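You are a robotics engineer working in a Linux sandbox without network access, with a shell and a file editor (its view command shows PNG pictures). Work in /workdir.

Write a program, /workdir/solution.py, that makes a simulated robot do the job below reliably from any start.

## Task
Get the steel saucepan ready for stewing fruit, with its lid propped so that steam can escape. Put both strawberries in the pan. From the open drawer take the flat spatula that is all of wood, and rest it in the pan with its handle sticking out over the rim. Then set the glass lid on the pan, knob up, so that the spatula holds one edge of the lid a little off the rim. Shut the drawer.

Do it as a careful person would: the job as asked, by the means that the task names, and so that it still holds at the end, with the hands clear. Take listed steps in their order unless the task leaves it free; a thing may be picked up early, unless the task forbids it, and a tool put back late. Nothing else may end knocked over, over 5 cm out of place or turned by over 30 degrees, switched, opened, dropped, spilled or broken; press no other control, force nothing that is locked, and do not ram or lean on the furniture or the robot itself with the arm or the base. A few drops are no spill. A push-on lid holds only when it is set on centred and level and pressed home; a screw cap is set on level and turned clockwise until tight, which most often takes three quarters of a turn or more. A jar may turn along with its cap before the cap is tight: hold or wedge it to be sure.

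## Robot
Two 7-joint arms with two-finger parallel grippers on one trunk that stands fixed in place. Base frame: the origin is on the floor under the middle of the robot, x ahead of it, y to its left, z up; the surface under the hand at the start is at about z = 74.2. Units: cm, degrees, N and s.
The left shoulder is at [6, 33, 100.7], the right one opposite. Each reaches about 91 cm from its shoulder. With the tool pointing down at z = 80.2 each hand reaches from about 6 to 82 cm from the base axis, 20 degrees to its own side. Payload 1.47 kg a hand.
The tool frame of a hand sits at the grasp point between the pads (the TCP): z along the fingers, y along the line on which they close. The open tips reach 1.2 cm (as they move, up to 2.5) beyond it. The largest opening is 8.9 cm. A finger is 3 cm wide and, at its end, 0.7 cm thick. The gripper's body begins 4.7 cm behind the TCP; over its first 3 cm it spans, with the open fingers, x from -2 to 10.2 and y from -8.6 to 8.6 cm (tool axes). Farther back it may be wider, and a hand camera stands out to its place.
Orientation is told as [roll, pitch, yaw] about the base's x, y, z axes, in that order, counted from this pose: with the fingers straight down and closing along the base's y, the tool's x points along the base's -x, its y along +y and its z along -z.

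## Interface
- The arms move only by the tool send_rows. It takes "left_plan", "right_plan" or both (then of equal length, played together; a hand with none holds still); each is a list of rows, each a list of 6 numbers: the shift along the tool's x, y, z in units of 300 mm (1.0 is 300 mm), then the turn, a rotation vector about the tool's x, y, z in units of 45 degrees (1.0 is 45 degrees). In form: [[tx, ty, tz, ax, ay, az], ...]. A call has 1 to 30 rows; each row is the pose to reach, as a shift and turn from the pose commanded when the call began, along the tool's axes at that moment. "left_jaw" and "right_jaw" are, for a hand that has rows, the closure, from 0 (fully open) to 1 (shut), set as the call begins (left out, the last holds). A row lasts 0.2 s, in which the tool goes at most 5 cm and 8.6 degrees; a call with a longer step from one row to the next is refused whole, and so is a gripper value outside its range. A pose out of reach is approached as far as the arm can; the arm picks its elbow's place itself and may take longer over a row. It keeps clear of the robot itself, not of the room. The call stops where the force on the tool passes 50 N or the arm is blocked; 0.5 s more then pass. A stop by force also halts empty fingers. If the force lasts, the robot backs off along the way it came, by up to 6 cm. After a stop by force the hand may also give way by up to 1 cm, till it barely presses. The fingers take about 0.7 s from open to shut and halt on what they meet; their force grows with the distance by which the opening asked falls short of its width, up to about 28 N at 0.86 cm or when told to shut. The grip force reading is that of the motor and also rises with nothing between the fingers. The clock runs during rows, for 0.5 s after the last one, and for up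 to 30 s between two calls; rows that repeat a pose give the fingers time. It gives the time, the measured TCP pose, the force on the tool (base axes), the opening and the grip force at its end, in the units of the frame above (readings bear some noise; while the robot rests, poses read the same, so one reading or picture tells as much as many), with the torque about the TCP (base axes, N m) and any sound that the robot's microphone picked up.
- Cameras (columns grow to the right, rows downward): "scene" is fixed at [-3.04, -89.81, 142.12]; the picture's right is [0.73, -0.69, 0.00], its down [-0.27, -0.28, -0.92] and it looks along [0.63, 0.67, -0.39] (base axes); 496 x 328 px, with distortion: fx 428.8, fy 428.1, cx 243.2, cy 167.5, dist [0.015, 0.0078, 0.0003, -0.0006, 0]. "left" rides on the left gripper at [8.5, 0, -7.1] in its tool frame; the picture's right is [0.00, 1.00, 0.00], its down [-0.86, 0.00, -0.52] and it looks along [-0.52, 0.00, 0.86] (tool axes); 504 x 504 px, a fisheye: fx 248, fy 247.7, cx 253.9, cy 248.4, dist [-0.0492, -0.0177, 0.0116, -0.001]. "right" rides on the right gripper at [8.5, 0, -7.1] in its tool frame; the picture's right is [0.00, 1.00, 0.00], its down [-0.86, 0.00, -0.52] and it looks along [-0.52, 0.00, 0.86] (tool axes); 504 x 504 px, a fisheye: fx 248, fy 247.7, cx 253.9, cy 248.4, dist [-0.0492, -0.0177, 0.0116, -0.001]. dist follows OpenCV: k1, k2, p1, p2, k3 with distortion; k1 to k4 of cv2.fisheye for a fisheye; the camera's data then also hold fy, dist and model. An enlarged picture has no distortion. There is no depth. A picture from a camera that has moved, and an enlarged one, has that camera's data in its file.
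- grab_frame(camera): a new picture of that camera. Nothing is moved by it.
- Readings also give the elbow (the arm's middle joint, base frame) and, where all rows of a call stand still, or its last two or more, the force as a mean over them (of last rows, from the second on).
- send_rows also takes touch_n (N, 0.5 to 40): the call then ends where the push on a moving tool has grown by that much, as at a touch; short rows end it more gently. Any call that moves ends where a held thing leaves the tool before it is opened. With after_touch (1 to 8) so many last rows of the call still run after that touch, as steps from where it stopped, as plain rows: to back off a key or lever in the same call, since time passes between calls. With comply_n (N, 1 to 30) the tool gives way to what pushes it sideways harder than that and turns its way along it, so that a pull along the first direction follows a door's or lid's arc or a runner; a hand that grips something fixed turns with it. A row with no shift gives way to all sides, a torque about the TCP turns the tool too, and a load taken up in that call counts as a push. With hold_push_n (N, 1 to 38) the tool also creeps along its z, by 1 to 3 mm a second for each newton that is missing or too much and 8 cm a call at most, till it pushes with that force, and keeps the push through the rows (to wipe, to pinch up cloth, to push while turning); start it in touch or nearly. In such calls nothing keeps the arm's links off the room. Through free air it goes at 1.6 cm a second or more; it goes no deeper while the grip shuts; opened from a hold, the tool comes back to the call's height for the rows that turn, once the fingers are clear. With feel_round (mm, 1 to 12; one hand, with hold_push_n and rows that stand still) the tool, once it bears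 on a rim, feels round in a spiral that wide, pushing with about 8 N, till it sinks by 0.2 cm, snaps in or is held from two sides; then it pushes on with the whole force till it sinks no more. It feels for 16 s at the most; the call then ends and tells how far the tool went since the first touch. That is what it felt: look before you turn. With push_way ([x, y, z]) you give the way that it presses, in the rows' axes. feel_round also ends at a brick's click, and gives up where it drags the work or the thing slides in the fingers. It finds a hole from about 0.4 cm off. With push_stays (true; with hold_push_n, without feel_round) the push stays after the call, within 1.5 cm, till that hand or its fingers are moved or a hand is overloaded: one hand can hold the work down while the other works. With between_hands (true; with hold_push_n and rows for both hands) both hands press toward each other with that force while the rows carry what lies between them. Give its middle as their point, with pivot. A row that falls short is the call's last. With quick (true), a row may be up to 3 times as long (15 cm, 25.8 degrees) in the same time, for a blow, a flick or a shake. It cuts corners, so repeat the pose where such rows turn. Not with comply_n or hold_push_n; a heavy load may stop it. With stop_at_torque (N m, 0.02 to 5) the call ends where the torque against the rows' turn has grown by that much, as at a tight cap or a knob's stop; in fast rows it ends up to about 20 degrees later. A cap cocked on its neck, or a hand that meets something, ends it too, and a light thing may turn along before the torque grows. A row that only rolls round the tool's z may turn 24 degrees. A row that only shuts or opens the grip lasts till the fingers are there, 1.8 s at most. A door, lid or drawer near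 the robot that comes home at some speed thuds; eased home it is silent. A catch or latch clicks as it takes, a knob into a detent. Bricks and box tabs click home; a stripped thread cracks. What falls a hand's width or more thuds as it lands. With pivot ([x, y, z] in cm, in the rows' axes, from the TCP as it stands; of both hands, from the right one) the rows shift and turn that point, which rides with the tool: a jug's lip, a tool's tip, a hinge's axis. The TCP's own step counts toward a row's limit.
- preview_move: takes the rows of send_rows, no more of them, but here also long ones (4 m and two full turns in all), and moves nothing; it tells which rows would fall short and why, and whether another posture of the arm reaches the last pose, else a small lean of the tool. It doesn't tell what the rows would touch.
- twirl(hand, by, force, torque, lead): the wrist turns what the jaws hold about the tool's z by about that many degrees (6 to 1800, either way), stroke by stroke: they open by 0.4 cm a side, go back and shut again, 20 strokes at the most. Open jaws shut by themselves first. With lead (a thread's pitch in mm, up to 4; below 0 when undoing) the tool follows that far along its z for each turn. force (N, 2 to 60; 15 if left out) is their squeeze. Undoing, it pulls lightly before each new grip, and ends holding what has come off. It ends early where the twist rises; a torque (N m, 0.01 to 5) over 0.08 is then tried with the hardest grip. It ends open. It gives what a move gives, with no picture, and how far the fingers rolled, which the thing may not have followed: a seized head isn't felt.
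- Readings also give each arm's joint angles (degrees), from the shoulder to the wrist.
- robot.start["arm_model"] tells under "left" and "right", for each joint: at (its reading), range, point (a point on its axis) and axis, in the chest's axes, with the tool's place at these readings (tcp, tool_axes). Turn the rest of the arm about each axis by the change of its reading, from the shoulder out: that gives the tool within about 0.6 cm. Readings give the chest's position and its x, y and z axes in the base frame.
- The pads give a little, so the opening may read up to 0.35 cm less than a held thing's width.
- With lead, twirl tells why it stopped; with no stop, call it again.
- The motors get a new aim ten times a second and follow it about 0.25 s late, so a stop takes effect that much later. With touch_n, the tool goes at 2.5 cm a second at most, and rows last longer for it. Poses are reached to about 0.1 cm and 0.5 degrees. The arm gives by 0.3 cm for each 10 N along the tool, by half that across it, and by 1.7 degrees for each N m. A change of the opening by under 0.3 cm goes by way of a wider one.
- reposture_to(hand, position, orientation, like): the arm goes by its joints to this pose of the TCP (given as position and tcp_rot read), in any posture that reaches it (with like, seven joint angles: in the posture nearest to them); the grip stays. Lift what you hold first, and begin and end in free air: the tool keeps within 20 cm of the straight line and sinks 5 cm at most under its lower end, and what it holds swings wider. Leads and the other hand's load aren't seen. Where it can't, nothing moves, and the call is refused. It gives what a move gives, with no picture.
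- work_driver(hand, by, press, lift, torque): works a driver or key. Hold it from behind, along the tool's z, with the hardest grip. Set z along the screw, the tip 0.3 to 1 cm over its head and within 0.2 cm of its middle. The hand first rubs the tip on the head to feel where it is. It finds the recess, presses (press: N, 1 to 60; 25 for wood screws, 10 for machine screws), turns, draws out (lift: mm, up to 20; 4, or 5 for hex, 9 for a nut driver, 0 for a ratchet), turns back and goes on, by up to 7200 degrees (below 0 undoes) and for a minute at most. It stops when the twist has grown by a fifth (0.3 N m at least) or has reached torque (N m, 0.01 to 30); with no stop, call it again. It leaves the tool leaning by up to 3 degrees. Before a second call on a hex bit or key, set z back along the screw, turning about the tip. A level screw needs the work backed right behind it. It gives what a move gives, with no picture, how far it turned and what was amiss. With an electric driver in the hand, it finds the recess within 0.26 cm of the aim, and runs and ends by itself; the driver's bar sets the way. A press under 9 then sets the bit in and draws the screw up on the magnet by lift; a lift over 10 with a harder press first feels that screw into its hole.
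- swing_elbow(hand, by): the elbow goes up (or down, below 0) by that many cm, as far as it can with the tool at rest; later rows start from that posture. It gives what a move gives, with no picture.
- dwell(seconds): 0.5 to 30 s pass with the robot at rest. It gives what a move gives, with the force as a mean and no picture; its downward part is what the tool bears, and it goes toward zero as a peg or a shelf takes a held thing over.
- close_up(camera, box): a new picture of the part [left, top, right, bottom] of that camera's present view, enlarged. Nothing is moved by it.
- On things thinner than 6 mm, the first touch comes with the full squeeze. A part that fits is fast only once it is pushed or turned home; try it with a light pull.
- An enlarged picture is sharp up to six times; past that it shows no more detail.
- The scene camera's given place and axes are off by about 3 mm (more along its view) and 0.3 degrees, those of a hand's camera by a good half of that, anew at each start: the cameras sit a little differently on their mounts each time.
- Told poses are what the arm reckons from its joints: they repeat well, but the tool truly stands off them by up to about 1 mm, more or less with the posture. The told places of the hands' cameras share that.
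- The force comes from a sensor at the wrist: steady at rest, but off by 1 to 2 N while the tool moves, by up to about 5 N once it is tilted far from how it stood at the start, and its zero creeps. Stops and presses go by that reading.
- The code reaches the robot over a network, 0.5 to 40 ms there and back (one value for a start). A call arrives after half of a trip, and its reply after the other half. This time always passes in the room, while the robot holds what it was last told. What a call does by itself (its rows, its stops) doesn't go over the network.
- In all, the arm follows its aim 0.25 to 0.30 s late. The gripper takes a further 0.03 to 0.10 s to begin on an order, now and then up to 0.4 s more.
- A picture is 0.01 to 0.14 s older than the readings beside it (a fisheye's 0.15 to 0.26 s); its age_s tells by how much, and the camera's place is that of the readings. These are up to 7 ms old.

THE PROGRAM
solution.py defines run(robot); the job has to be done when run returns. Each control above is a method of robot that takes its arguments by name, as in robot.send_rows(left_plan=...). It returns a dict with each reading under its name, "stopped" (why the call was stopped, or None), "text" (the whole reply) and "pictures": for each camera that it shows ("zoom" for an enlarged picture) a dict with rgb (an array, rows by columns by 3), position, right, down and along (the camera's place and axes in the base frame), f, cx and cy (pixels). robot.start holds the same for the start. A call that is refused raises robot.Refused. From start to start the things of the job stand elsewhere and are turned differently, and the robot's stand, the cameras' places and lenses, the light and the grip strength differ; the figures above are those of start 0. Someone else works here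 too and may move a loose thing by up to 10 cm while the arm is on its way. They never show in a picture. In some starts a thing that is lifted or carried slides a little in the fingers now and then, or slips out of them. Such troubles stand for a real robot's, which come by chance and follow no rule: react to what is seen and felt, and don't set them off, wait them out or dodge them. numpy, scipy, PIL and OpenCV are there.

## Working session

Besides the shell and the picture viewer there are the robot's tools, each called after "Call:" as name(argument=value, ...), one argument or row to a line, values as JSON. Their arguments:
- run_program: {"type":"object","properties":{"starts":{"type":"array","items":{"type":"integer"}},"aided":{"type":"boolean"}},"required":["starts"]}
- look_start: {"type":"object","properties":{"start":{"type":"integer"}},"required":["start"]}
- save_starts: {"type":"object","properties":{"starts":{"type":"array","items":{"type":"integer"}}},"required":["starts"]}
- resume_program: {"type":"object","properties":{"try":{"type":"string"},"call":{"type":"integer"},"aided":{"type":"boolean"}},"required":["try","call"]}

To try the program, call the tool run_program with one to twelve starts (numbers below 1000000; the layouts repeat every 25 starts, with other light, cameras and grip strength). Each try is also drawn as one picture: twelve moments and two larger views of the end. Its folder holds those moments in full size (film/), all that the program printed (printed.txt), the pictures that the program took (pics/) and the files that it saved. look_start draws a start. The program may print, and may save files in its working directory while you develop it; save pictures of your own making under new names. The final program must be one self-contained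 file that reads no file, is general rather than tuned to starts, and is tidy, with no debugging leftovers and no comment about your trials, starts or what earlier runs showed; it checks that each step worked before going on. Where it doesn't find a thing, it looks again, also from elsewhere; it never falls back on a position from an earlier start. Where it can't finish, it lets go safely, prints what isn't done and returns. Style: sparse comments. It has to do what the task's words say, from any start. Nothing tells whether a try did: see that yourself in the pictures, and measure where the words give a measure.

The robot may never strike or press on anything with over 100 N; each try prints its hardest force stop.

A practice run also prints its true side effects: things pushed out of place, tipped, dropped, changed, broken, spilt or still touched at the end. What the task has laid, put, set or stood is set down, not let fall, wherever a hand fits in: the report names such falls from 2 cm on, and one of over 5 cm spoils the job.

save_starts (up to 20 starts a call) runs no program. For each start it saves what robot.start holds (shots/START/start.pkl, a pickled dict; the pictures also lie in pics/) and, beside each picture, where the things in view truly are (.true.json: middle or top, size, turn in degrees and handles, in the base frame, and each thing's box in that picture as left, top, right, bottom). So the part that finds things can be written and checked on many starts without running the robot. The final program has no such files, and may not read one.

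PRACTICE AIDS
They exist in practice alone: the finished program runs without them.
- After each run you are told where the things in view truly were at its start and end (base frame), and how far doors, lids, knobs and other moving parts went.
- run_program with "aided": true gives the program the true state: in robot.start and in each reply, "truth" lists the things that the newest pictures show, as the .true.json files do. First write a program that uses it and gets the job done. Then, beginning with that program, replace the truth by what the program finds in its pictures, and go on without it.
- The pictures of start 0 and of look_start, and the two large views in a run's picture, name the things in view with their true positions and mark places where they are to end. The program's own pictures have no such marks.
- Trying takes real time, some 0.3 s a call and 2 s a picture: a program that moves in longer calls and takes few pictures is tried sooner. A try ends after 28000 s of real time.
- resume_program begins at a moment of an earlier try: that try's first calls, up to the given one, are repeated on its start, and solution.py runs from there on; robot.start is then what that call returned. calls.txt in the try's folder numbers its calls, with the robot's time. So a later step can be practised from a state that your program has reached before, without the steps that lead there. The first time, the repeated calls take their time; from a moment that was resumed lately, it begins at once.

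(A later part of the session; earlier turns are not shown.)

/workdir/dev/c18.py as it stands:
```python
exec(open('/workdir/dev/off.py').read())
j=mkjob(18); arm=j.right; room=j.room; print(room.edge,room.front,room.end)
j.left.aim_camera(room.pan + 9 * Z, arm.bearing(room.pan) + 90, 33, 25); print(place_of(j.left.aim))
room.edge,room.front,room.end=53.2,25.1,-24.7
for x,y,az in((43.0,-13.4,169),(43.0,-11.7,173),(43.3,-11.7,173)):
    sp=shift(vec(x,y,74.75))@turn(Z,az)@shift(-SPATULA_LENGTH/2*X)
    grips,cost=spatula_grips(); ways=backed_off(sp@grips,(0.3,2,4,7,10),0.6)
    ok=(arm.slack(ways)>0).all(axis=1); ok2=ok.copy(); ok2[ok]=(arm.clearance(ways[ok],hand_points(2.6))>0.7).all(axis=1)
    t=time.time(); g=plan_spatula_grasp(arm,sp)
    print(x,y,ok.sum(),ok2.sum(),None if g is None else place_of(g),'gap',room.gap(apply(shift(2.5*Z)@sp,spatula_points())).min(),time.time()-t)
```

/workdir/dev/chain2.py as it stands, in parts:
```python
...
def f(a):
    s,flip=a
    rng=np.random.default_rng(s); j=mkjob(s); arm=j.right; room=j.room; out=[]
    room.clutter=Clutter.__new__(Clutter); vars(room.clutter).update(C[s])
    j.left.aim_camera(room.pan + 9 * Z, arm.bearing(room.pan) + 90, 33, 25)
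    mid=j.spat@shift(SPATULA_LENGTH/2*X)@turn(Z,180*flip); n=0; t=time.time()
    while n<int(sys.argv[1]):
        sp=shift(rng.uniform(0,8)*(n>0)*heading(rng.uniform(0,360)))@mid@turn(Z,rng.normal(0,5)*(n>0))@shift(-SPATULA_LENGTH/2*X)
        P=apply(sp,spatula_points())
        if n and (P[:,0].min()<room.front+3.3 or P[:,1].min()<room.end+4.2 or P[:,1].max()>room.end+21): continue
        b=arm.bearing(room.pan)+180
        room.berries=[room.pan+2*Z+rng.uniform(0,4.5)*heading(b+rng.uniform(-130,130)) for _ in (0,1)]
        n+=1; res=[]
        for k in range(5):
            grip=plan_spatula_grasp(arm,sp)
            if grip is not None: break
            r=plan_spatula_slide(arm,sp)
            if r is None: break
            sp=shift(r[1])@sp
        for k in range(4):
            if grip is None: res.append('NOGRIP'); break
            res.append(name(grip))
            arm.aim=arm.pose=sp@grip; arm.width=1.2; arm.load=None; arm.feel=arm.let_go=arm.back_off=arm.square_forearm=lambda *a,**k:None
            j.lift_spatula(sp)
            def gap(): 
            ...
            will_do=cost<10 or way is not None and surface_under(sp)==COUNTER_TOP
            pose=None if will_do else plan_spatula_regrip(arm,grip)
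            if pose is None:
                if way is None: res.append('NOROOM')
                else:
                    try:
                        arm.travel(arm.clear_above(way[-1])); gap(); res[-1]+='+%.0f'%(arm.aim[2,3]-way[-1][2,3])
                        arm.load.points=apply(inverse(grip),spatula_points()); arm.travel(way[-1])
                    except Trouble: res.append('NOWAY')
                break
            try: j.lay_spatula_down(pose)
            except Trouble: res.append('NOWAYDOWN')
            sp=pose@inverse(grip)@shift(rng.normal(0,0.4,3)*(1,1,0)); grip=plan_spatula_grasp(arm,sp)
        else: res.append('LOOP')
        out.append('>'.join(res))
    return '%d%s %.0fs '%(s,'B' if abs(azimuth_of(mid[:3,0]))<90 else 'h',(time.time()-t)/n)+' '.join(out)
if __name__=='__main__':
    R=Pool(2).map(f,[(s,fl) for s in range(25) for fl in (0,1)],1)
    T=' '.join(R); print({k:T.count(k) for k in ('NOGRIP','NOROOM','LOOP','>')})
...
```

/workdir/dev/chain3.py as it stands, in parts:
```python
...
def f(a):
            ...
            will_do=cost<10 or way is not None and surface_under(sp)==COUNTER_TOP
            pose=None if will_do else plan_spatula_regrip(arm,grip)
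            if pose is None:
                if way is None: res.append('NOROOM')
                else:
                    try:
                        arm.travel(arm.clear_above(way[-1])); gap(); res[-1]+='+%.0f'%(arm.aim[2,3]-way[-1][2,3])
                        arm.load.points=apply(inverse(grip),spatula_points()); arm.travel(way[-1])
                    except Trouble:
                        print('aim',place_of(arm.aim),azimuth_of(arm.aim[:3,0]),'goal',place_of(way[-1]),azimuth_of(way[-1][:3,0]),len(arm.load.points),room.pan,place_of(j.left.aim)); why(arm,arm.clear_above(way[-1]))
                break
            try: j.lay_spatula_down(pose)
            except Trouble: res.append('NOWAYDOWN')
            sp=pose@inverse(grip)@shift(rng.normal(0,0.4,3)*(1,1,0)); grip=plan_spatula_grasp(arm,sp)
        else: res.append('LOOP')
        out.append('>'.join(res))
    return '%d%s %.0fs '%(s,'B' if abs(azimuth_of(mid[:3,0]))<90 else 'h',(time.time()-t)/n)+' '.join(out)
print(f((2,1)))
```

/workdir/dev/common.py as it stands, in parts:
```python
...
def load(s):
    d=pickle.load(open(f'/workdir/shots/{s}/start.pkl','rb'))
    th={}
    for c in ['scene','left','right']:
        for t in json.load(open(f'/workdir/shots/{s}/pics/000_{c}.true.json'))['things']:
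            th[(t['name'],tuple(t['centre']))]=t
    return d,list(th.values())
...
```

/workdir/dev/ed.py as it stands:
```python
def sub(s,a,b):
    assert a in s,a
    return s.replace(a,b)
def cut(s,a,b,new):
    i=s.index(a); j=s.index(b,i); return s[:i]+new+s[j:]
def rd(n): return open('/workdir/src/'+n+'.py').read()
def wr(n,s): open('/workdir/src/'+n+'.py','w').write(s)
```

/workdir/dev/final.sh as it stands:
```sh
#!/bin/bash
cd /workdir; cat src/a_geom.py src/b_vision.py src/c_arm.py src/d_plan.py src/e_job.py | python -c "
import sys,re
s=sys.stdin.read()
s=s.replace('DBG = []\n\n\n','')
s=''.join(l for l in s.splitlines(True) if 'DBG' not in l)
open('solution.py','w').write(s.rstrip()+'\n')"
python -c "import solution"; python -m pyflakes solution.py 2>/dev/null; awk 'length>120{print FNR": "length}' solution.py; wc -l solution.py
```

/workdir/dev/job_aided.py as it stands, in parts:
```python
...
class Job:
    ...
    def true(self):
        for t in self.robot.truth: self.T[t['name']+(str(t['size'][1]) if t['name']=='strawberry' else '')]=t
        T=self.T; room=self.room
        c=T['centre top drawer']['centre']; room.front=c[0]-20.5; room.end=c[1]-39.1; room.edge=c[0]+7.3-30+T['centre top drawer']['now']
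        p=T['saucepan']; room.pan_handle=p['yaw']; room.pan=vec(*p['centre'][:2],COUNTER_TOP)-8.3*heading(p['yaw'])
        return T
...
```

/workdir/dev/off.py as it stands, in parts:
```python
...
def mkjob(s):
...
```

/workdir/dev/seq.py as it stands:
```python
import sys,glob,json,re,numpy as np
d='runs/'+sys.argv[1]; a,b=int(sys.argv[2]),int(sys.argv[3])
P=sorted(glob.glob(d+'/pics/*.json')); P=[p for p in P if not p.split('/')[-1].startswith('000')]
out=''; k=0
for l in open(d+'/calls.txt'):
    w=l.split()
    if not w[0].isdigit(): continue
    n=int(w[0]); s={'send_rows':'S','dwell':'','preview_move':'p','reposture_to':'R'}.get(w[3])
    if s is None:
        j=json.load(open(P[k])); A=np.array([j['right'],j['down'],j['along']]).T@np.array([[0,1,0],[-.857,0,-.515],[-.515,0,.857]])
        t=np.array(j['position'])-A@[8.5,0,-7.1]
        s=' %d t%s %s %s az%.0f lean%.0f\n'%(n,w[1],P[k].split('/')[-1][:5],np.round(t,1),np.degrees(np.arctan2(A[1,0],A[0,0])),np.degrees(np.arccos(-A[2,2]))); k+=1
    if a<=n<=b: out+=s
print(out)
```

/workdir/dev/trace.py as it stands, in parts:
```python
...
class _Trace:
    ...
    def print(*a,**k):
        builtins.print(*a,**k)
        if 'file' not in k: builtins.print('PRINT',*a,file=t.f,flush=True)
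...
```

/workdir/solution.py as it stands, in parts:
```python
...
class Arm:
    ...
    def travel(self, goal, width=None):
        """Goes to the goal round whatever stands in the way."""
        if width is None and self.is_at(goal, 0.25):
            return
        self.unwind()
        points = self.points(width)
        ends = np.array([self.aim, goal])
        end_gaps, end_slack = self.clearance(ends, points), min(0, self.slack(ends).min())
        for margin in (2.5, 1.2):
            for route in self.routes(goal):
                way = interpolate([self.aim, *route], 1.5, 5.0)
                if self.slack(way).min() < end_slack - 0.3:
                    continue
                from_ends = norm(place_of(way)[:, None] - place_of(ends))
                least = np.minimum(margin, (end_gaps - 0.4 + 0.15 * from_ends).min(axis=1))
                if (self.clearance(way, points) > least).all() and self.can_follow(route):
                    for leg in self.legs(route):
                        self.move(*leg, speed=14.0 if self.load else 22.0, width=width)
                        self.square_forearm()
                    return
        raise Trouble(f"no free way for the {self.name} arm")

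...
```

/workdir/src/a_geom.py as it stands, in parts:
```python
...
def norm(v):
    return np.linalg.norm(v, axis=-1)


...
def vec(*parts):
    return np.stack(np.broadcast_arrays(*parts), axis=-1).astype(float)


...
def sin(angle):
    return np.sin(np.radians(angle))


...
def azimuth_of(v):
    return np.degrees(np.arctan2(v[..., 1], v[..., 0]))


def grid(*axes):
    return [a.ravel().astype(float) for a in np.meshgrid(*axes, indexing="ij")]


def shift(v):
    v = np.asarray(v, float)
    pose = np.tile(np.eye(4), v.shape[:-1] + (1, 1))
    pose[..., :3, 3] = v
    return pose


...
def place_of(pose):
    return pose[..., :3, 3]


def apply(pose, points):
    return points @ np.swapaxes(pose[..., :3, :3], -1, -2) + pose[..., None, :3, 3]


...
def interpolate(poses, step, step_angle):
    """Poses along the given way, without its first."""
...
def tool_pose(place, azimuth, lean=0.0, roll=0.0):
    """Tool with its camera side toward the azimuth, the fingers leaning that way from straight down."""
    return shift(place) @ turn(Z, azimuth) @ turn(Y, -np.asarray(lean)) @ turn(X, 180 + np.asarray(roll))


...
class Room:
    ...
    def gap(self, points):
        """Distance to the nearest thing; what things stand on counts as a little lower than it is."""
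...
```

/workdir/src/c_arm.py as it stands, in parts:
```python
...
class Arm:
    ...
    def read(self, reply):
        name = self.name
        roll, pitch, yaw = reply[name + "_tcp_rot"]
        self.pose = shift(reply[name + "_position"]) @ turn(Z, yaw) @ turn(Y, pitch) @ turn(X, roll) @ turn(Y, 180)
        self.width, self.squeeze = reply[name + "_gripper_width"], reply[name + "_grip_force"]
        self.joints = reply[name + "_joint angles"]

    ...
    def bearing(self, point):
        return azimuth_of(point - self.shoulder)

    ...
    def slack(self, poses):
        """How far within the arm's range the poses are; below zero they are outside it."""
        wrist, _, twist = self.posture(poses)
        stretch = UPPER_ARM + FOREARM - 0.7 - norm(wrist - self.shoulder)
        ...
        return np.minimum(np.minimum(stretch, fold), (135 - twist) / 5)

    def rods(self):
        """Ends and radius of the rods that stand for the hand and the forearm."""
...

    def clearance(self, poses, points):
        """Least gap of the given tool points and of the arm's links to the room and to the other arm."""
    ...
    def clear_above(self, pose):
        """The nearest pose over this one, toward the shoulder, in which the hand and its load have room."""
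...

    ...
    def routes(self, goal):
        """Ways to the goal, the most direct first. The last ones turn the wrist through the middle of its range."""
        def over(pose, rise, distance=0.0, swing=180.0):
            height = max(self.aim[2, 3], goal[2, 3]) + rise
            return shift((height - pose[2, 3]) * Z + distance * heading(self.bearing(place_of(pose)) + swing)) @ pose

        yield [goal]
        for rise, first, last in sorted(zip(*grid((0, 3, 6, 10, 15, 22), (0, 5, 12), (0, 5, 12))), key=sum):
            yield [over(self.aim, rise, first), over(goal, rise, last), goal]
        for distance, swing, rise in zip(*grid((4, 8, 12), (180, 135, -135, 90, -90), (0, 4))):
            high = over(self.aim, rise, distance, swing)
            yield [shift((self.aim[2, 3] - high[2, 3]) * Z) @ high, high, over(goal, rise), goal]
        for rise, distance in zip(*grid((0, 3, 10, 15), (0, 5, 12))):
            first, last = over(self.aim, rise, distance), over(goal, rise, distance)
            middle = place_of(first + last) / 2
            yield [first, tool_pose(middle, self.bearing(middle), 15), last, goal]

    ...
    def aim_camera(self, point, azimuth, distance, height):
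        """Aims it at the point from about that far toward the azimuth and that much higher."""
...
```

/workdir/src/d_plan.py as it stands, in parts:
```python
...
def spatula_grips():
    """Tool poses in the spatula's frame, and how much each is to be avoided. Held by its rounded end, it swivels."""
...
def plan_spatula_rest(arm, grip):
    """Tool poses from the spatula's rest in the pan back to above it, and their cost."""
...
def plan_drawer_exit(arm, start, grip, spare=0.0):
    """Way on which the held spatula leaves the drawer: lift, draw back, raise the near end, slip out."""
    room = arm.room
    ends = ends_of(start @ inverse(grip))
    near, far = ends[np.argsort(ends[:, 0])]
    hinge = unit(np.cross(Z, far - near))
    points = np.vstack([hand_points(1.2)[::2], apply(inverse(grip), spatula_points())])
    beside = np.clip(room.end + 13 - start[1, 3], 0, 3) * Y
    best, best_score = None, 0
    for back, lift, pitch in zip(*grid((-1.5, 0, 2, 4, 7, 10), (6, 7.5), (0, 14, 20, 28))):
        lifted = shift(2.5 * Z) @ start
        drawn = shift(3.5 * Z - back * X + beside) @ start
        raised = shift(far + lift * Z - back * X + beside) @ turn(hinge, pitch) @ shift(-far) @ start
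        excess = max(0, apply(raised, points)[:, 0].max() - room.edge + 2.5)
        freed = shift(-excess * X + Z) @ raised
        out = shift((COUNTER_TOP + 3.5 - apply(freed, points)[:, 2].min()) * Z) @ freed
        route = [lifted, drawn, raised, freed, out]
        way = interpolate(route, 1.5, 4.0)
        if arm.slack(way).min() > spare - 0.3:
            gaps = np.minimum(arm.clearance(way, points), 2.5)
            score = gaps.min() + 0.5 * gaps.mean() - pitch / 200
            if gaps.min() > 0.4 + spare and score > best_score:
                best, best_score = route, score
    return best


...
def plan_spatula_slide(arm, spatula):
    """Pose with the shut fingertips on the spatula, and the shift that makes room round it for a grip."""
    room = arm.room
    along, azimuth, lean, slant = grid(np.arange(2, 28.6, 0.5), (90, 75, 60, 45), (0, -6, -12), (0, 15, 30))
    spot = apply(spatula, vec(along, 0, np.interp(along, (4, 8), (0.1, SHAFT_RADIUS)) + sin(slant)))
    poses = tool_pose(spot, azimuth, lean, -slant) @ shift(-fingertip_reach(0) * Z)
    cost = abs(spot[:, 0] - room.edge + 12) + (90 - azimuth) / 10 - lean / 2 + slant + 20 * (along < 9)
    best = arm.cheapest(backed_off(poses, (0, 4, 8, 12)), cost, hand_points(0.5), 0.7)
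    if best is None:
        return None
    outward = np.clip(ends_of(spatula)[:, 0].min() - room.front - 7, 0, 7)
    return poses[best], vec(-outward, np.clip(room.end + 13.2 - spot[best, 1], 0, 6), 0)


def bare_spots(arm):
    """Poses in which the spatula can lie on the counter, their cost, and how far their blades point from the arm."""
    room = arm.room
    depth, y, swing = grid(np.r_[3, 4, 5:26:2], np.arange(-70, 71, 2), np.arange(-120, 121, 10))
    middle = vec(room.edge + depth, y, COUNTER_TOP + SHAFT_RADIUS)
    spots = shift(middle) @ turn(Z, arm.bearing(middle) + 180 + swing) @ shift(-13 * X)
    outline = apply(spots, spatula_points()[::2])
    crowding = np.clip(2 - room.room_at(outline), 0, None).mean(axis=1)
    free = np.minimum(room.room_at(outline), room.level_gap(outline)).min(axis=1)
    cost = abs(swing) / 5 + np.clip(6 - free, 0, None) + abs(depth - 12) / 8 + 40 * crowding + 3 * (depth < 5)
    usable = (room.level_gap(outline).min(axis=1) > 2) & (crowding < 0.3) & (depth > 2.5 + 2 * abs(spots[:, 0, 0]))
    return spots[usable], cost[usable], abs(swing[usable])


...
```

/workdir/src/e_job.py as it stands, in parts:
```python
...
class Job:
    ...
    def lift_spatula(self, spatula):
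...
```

```bash
cd /workdir; cat > dev/c13.py <<'E'
exec(open('/workdir/dev/off.py').read())
j=mkjob(13); arm=j.right; room=j.room
j.left.aim_camera(room.pan + 9 * Z, arm.bearing(room.pan) + 90, 33, 25); print(place_of(j.left.aim),room.pan,j.left.rods())
room.berries=[vec(81.7,-10.8,92.6),vec(87.8,-10.6,92.8)]
grips,cost=spatula_grips()
arm.square_forearm=lambda:None
for along in (21,22.5,24):
    k=np.argmin(abs((grips@shift(vec(-1.1,0,2)))[:,0,3]-along)+abs(grips[:,0,2]+sin(55))*20); grip=grips[k]
    tool=tool_pose(vec(59.2,11.8,93.7),40,55); sp=tool@inverse(grip)
    arm.aim=arm.pose=tool; arm.width=1.2; arm.load=None; j.lift_spatula(sp)
    way,c=plan_spatula_rest(arm,grip); goal=arm.clear_above(way[-1]); print(along,'lifted',place_of(arm.aim),'goal',place_of(goal),azimuth_of(goal[:3,0]))
    points=arm.points(); ends=np.array([arm.aim,goal]); g=arm.clearance(ends,points); print('ends',g,arm.slack(ends)); R=[]
    for route in arm.routes(goal):
        w=interpolate([arm.aim,*route],1.5,5.0); fe=norm(place_of(w)[:,None]-place_of(ends))
        d=arm.clearance(w,points)-np.minimum(1.2,(g-0.4+0.15*fe).min(axis=1))
        R.append((min(d.min(),arm.slack(w).min()+0.3),'%s slack %.1f clear %.1f at %d/%d room %.1f'%(place_of(route[0]),arm.slack(w).min(),d.min(),d.argmin(),len(d),room.gap(apply(w[d.argmin()],points)).min())))
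    for r in sorted(R)[::-1][:4]: print('  ',r[1])
E
python dev/c13.py; grep -h "lay_spatula_down/let_go" runs/05[3-9]*/trace.txt | sed -E 's/.* r (\[[^]]*\]) (\[[^]]*\]).*/\1/' | tr '\n' ' '
```

```text
[ 73.21  18.78 114.21] [ 83.02 -10.45  91.  ] ((array([ 72.73,  21.72, 119.22]), array([ 66.55,  39.34, 126.13]), 8.5), (array([ 59.26,  38.01, 124.34]), array([ 24.3 ,  34.72, 124.13]), 7.5))
21 lifted [ 56.66   9.66 102.02] goal [ 72.36 -22.7  108.84] 49.99999999999998
ends [1.6  1.99] [21.53 11.62]
   [ 47.48   1.93 114.84] slack 11.6 clear 0.8 at 39/40 room 2.0
   [ 47.48   1.93 114.84] slack 8.9 clear 0.8 at 40/41 room 2.0
   [ 47.48   1.93 118.84] slack 8.4 clear -0.1 at 11/45 room 16.0
   [ 47.48   1.93 118.84] slack 6.8 clear -0.1 at 11/45 room 16.0
22.5 lifted [ 55.63   8.8  104.71] goal [ 70.07 -24.02 111.72] 49.99999999999998
ends [1.68 1.76] [22.16 12.34]
   [ 46.45   1.07 117.72] slack 9.3 clear 0.0 at 8/40 room 11.4
   [ 46.45   1.07 117.72] slack 12.3 clear 0.0 at 8/40 room 11.4
   [ 63.36  -0.38 104.71] slack 10.3 clear -0.3 at 28/36 room 0.9
   [ 54.61  -3.16 104.71] slack 10.3 clear -0.3 at 29/37 room 0.9
24 lifted [ 54.95   8.22 106.49] goal [ 67.33 -25.35 115.49] 49.99999999999998
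ends [2.3  1.54] [22.46 12.65]
   [ 45.77   0.49 106.49] slack 10.4 clear -0.3 at 17/43 room 15.2
   [ 45.77   0.49 118.49] slack 12.7 clear -1.1 at 8/37 room 11.3
   [ 45.77   0.49 118.49] slack 11.0 clear -1.1 at 8/38 room 11.3
   [ 45.77   0.49 118.49] slack 12.7 clear -1.1 at 37/41 room 0.1
[55.04, -32.25, 93.61] [60.85, -48.25, 94.03] [48.45, -19.24, 93.67] [60.97, -0.87, 93.64] [57.88, -33.92, 93.53] [70.89, -34.8, 93.51] [62.34, -62.04, 93.51] [60.79, -62.03, 93.73] [51.23, 12.39, 93.65] [62.45, -62.12, 93.49] [62.67, -61.97, 93.59] [62.92, -62.05, 93.65] [64.96, -57.85, 93.67] [63.48, -59.88, 93.61] [63.86, -49.11, 93.54] [60.78, -0.81, 93.62] [58.06, -33.85, 94.21] [55.34, -24.1, 93.57] [67.4, -51.48, 93.66] [64.91, -57.85, 93.55] [61.7, -64.33, 93.9] [60.96, -0.76, 93.64] 
```

```bash
cd /workdir; python - <<'E'
exec(open('/workdir/dev/ed.py').read())
s=rd('d_plan')
s=sub(s,'''    best, best_score = None, 0
    for back, lift, pitch in zip(*grid((-1.5, 0, 2, 4, 7, 10), (6, 7.5), (0, 14, 20, 28))):
        lifted = shift(2.5 * Z) @ start
''','''    lifted = shift(2.5 * Z + np.clip(room.front + 4.6 - near[0], 0, 2) * X) @ start
    best, best_score = None, 0
    for back, lift, pitch in zip(*grid((-2, 0, 2, 4, 7, 10), (6, 7.5), (0, 14, 20, 28))):
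''')
s=sub(s,"room.front - 7, 0, 7)","room.front - 7, -3, 7)")
s=sub(s,'''40 * crowding + 3 * (depth < 5)
''','''40 * crowding + 3 * (depth < 5)
    cost += np.clip(24 - norm((middle - place_of(arm.partner.aim))[:, :2]), 0, None)
''')
wr('d_plan',s)
s=rd('c_arm')
s=sub(s,"grid((4, 8, 12), (180, 135, -135, 90, -90), (0, 4))","grid((4, 8, 12, 18), (180, 135, -135, 90, -90), (0, 4))")
wr('c_arm',s)
E
python dev/c18.py; python dev/c13.py | cut -c1-100; python -W ignore dev/seq.py 058_start339 150 260
```

```text
53.1 25.000000000000004 -24.8
[ 51.87  11.41 114.56]
43.0 -13.4 245 34 [22.5 -0.   2. ] gap 0.046512727651570884 1.2203834056854248
43.0 -11.7 229 31 [22.5 -0.   2. ] gap -0.08805808923569458 1.1736409664154053
43.3 -11.7 229 31 [22.5 -0.   2. ] gap 0.21194191076430258 1.1726572513580322
[ 73.21  18.78 114.21] [ 83.02 -10.45  91.  ] ((array([ 72.73,  21.72, 119.22]), array([ 66.55,  39.
21 lifted [ 56.66   9.66 102.02] goal [ 72.36 -22.7  108.84] 49.99999999999998
ends [1.6  1.99] [21.53 11.62]
   [ 47.48   1.93 114.84] slack 11.6 clear 0.8 at 39/40 room 2.0
   [ 47.48   1.93 114.84] slack 8.9 clear 0.8 at 40/41 room 2.0
   [ 47.48   1.93 118.84] slack 8.4 clear -0.1 at 11/45 room 16.0
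   [ 47.48   1.93 118.84] slack 6.8 clear -0.1 at 11/45 room 16.0
22.5 lifted [ 55.63   8.8  104.71] goal [ 70.07 -24.02 111.72] 49.99999999999998
ends [1.68 1.76] [22.16 12.34]
   [ 46.45   1.07 117.72] slack 9.3 clear 0.0 at 8/40 room 11.4
   [ 46.45   1.07 117.72] slack 12.3 clear 0.0 at 8/40 room 11.4
   [ 67.23  -4.97 104.71] slack 10.3 clear -0.1 at 28/36 room 1.1
   [ 54.1   -9.14 104.71] slack 10.3 clear -0.2 at 30/38 room 1.0
24 lifted [ 54.95   8.22 106.49] goal [ 67.33 -25.35 115.49] 49.99999999999998
ends [2.3  1.54] [22.46 12.65]
   [ 66.54  -5.55 106.49] slack 10.4 clear 0.4 at 38/39 room 1.5
   [ 53.41  -9.71 106.49] slack 10.4 clear 0.4 at 38/39 room 1.5
   [ 41.18  -3.37 106.49] slack 8.1 clear 0.4 at 46/47 room 1.5
   [ 37.01   9.76 106.49] slack 10.4 clear 0.4 at 54/55 room 1.5
pSS 154 t191.6 181_l [ 52.7  17.6 114.5] az-29 lean64
pS 158 t194.7 185_r [ 41.1 -26.9 101. ] az0 lean12
pS 162 t198.3 189_r [ 44.4 -26.5  83.9] az2 lean5
SSS 167 t205.5 195_r [ 44.7 -26.5  76.9] az1 lean5
SSpS 173 t219.1 202_r [ 68.1  -8.5 106.3] az20 lean12
 175 t220.2 204_l [ 52.7  17.6 114.5] az-29 lean64
pSSSSSSpS 186 t248.0 217_r [ 55.9 -15.8 114.4] az1 lean27
 188 t249.1 219_l [ 52.7  17.6 114.5] az-29 lean64
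pS 192 t251.1 224_l [ 52.5  17.6 114.6] az-29 lean64
pS 196 t254.6 228_r [ 41.3 -26.3 105. ] az-0 lean12
pS 200 t256.8 232_r [ 46.4 -18.3 104.9] az-0 lean1
pS 204 t259.2 236_r [ 46.3 -34.3 104.9] az-0 lean1
pS 208 t265.5 241_r [ 44.6 -26.3  83.8] az1 lean5
SSS 213 t272.5 246_r [ 44.7 -26.4  76.9] az1 lean5
SSSSpS 222 t283.5 256_r [ 55.6 -15.7 114.4] az1 lean27
 224 t284.6 258_l [ 52.5  17.6 114.6] az-29 lean64
 226 t285.9 260_l [ 52.5  17.6 114.6] az-29 lean64
pS 230 t288.5 264_r [ 41.2 -26.2 105. ] az-0 lean12
pS 234 t290.9 268_r [ 46.3 -18.2 105. ] az-0 lean1
pS 238 t293.3 272_r [ 46.2 -34.2 105. ] az-0 lean1
pS 242 t298.6 277_r [ 44.  -26.   83.8] az-1 lean5
SSS 247 t305.7 282_r [ 44.3 -26.2  76.9] az-1 lean5
SSpS 253 t319.1 289_r [ 68.2  -8.6 106.3] az20 lean12
 255 t320.2 291_l [ 52.4  17.6 114.5] az-29 lean64
SSSSp
```

```bash
cd /workdir; python - <<'E'
s=open('dev/chain2.py').read()
s=s.replace("        n+=1; res=[]\n","""        n+=1; res=[]
        if n==1: true=(room.front,room.end,room.edge)
        if n==2: sp=shift((true[0]+3.2-P[:,0].min())*X)@sp
        room.front,room.end,room.edge=true+rng.normal(0,0.18,3)
""")
s=s.replace("for fl in (0,1)]","for fl in (0,)]").replace("default_rng(s)","default_rng(s+100)")
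open('dev/chain4.py','w').write(s)
E
time timeout 570 python dev/chain4.py 7
```

```text
{'NOGRIP': 0, 'NOROOM': 0, 'LOOP': 0, '>': 113}
6h 3s 24/0>24/40+5 21/0>24/40+5 24/0>24/40+5 28/10>24/40+5 24/0>24/40+5 21/0>24/40+5 24/0>23/45+4
12h 3s 26/0>24/50+6 22/0>24/50+6 24/0>24/50+6 26/20>24/60+7 26/30>24/50+6 28/30>24/50+6 26/30>24/50+6
20h 1s 26/10+8 21/0>NOWAY 23/15+3 26/10+8 21/15+0 21/15+0 23/15+3
real	3m52.877s
user	7m18.927s
sys	0m7.708s
```

```bash
cd /workdir; python - <<'E'
s=open('dev/chain4.py').read()
s=s.replace("except Trouble: res.append('NOWAY')","""except Trouble:
                        goal=arm.clear_above(way[-1]) if len(arm.load.points)>100 else way[-1]
                        print('aim',place_of(arm.aim),azimuth_of(arm.aim[:3,0]),'goal',place_of(goal),place_of(way[-1]),azimuth_of(goal[:3,0]),goal[:3,2],len(arm.load.points),room.pan,place_of(j.left.aim))
                        points=arm.points(); ends=np.array([arm.aim,goal]); g=arm.clearance(ends,points); print('ends',g,arm.slack(ends),room.gap(apply(ends,points)).min(axis=1)); R=[]
                        for route in arm.routes(goal):
                            w=interpolate([arm.aim,*route],1.5,5.0); fe=norm(place_of(w)[:,None]-place_of(ends))
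                            d=arm.clearance(w,points)-np.minimum(1.2,(g-0.4+0.15*fe).min(axis=1))
                            R.append((min(d.min(),arm.slack(w).min()+0.3),'%s slack %.1f at %d clear %.1f at %d/%d room %.1f'%(place_of(route[0]),arm.slack(w).min(),arm.slack(w).argmin(),d.min(),d.argmin(),len(d),room.gap(apply(w[d.argmin()],points)).min())))
                        for r in sorted(R)[::-1][:5]: print('  ',r[1])""")
s=s[:s.index("if __name__")]+"print(f((20,0)))"
open('dev/chain3.py','w').write(s)
E
python dev/chain3.py 2
```

```text
aim [ 25.85 -22.01 101.52] 1.7771125830355265 goal [ 53.17   6.52 108.53] [ 53.51   6.81 107.64] -50.00000000000002 [-0.08  0.1  -0.99] 279 [63.  -4.5 91. ] [ 47.67  21.35 114.56]
ends [4.05 1.72] [11.76  1.27] [4.05 1.72]
   [ 25.85 -22.01 111.53] slack -0.3 at 38 clear 0.5 at 40/41 room 1.7
   [ 25.85 -22.01 123.53] slack 0.9 at 33 clear -0.2 at 41/47 room 1.0
   [ 21.47 -24.43 123.53] slack 0.9 at 37 clear -0.2 at 45/51 room 1.0
   [ 15.35 -27.82 123.53] slack 0.0 at 16 clear -0.2 at 57/63 room 1.0
   [ 15.35 -27.82 123.53] slack 0.0 at 16 clear -0.2 at 51/57 room 1.0
20h 4s 26/10+8 21/0
```

```bash
cd /workdir; python - <<'E'
exec(open('/workdir/dev/ed.py').read())
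s=rd('c_arm')
s=sub(s,"        for margin in (2.5, 1.2):\n","        for margin, overreach in ((2.5, 0.3), (1.2, 0.3), (0.7, 2.0)):\n")
s=sub(s,"< end_slack - 0.3:","< end_slack - overreach:")
wr('c_arm',s)
E
python dev/chain3.py 2; dev/final.sh; cp solution.py dev/final_v4.py; diff dev/final_v3.py solution.py | grep -c '^>'
```

```text
20h 3s 26/10+8 21/0+1
1761 solution.py
7
```

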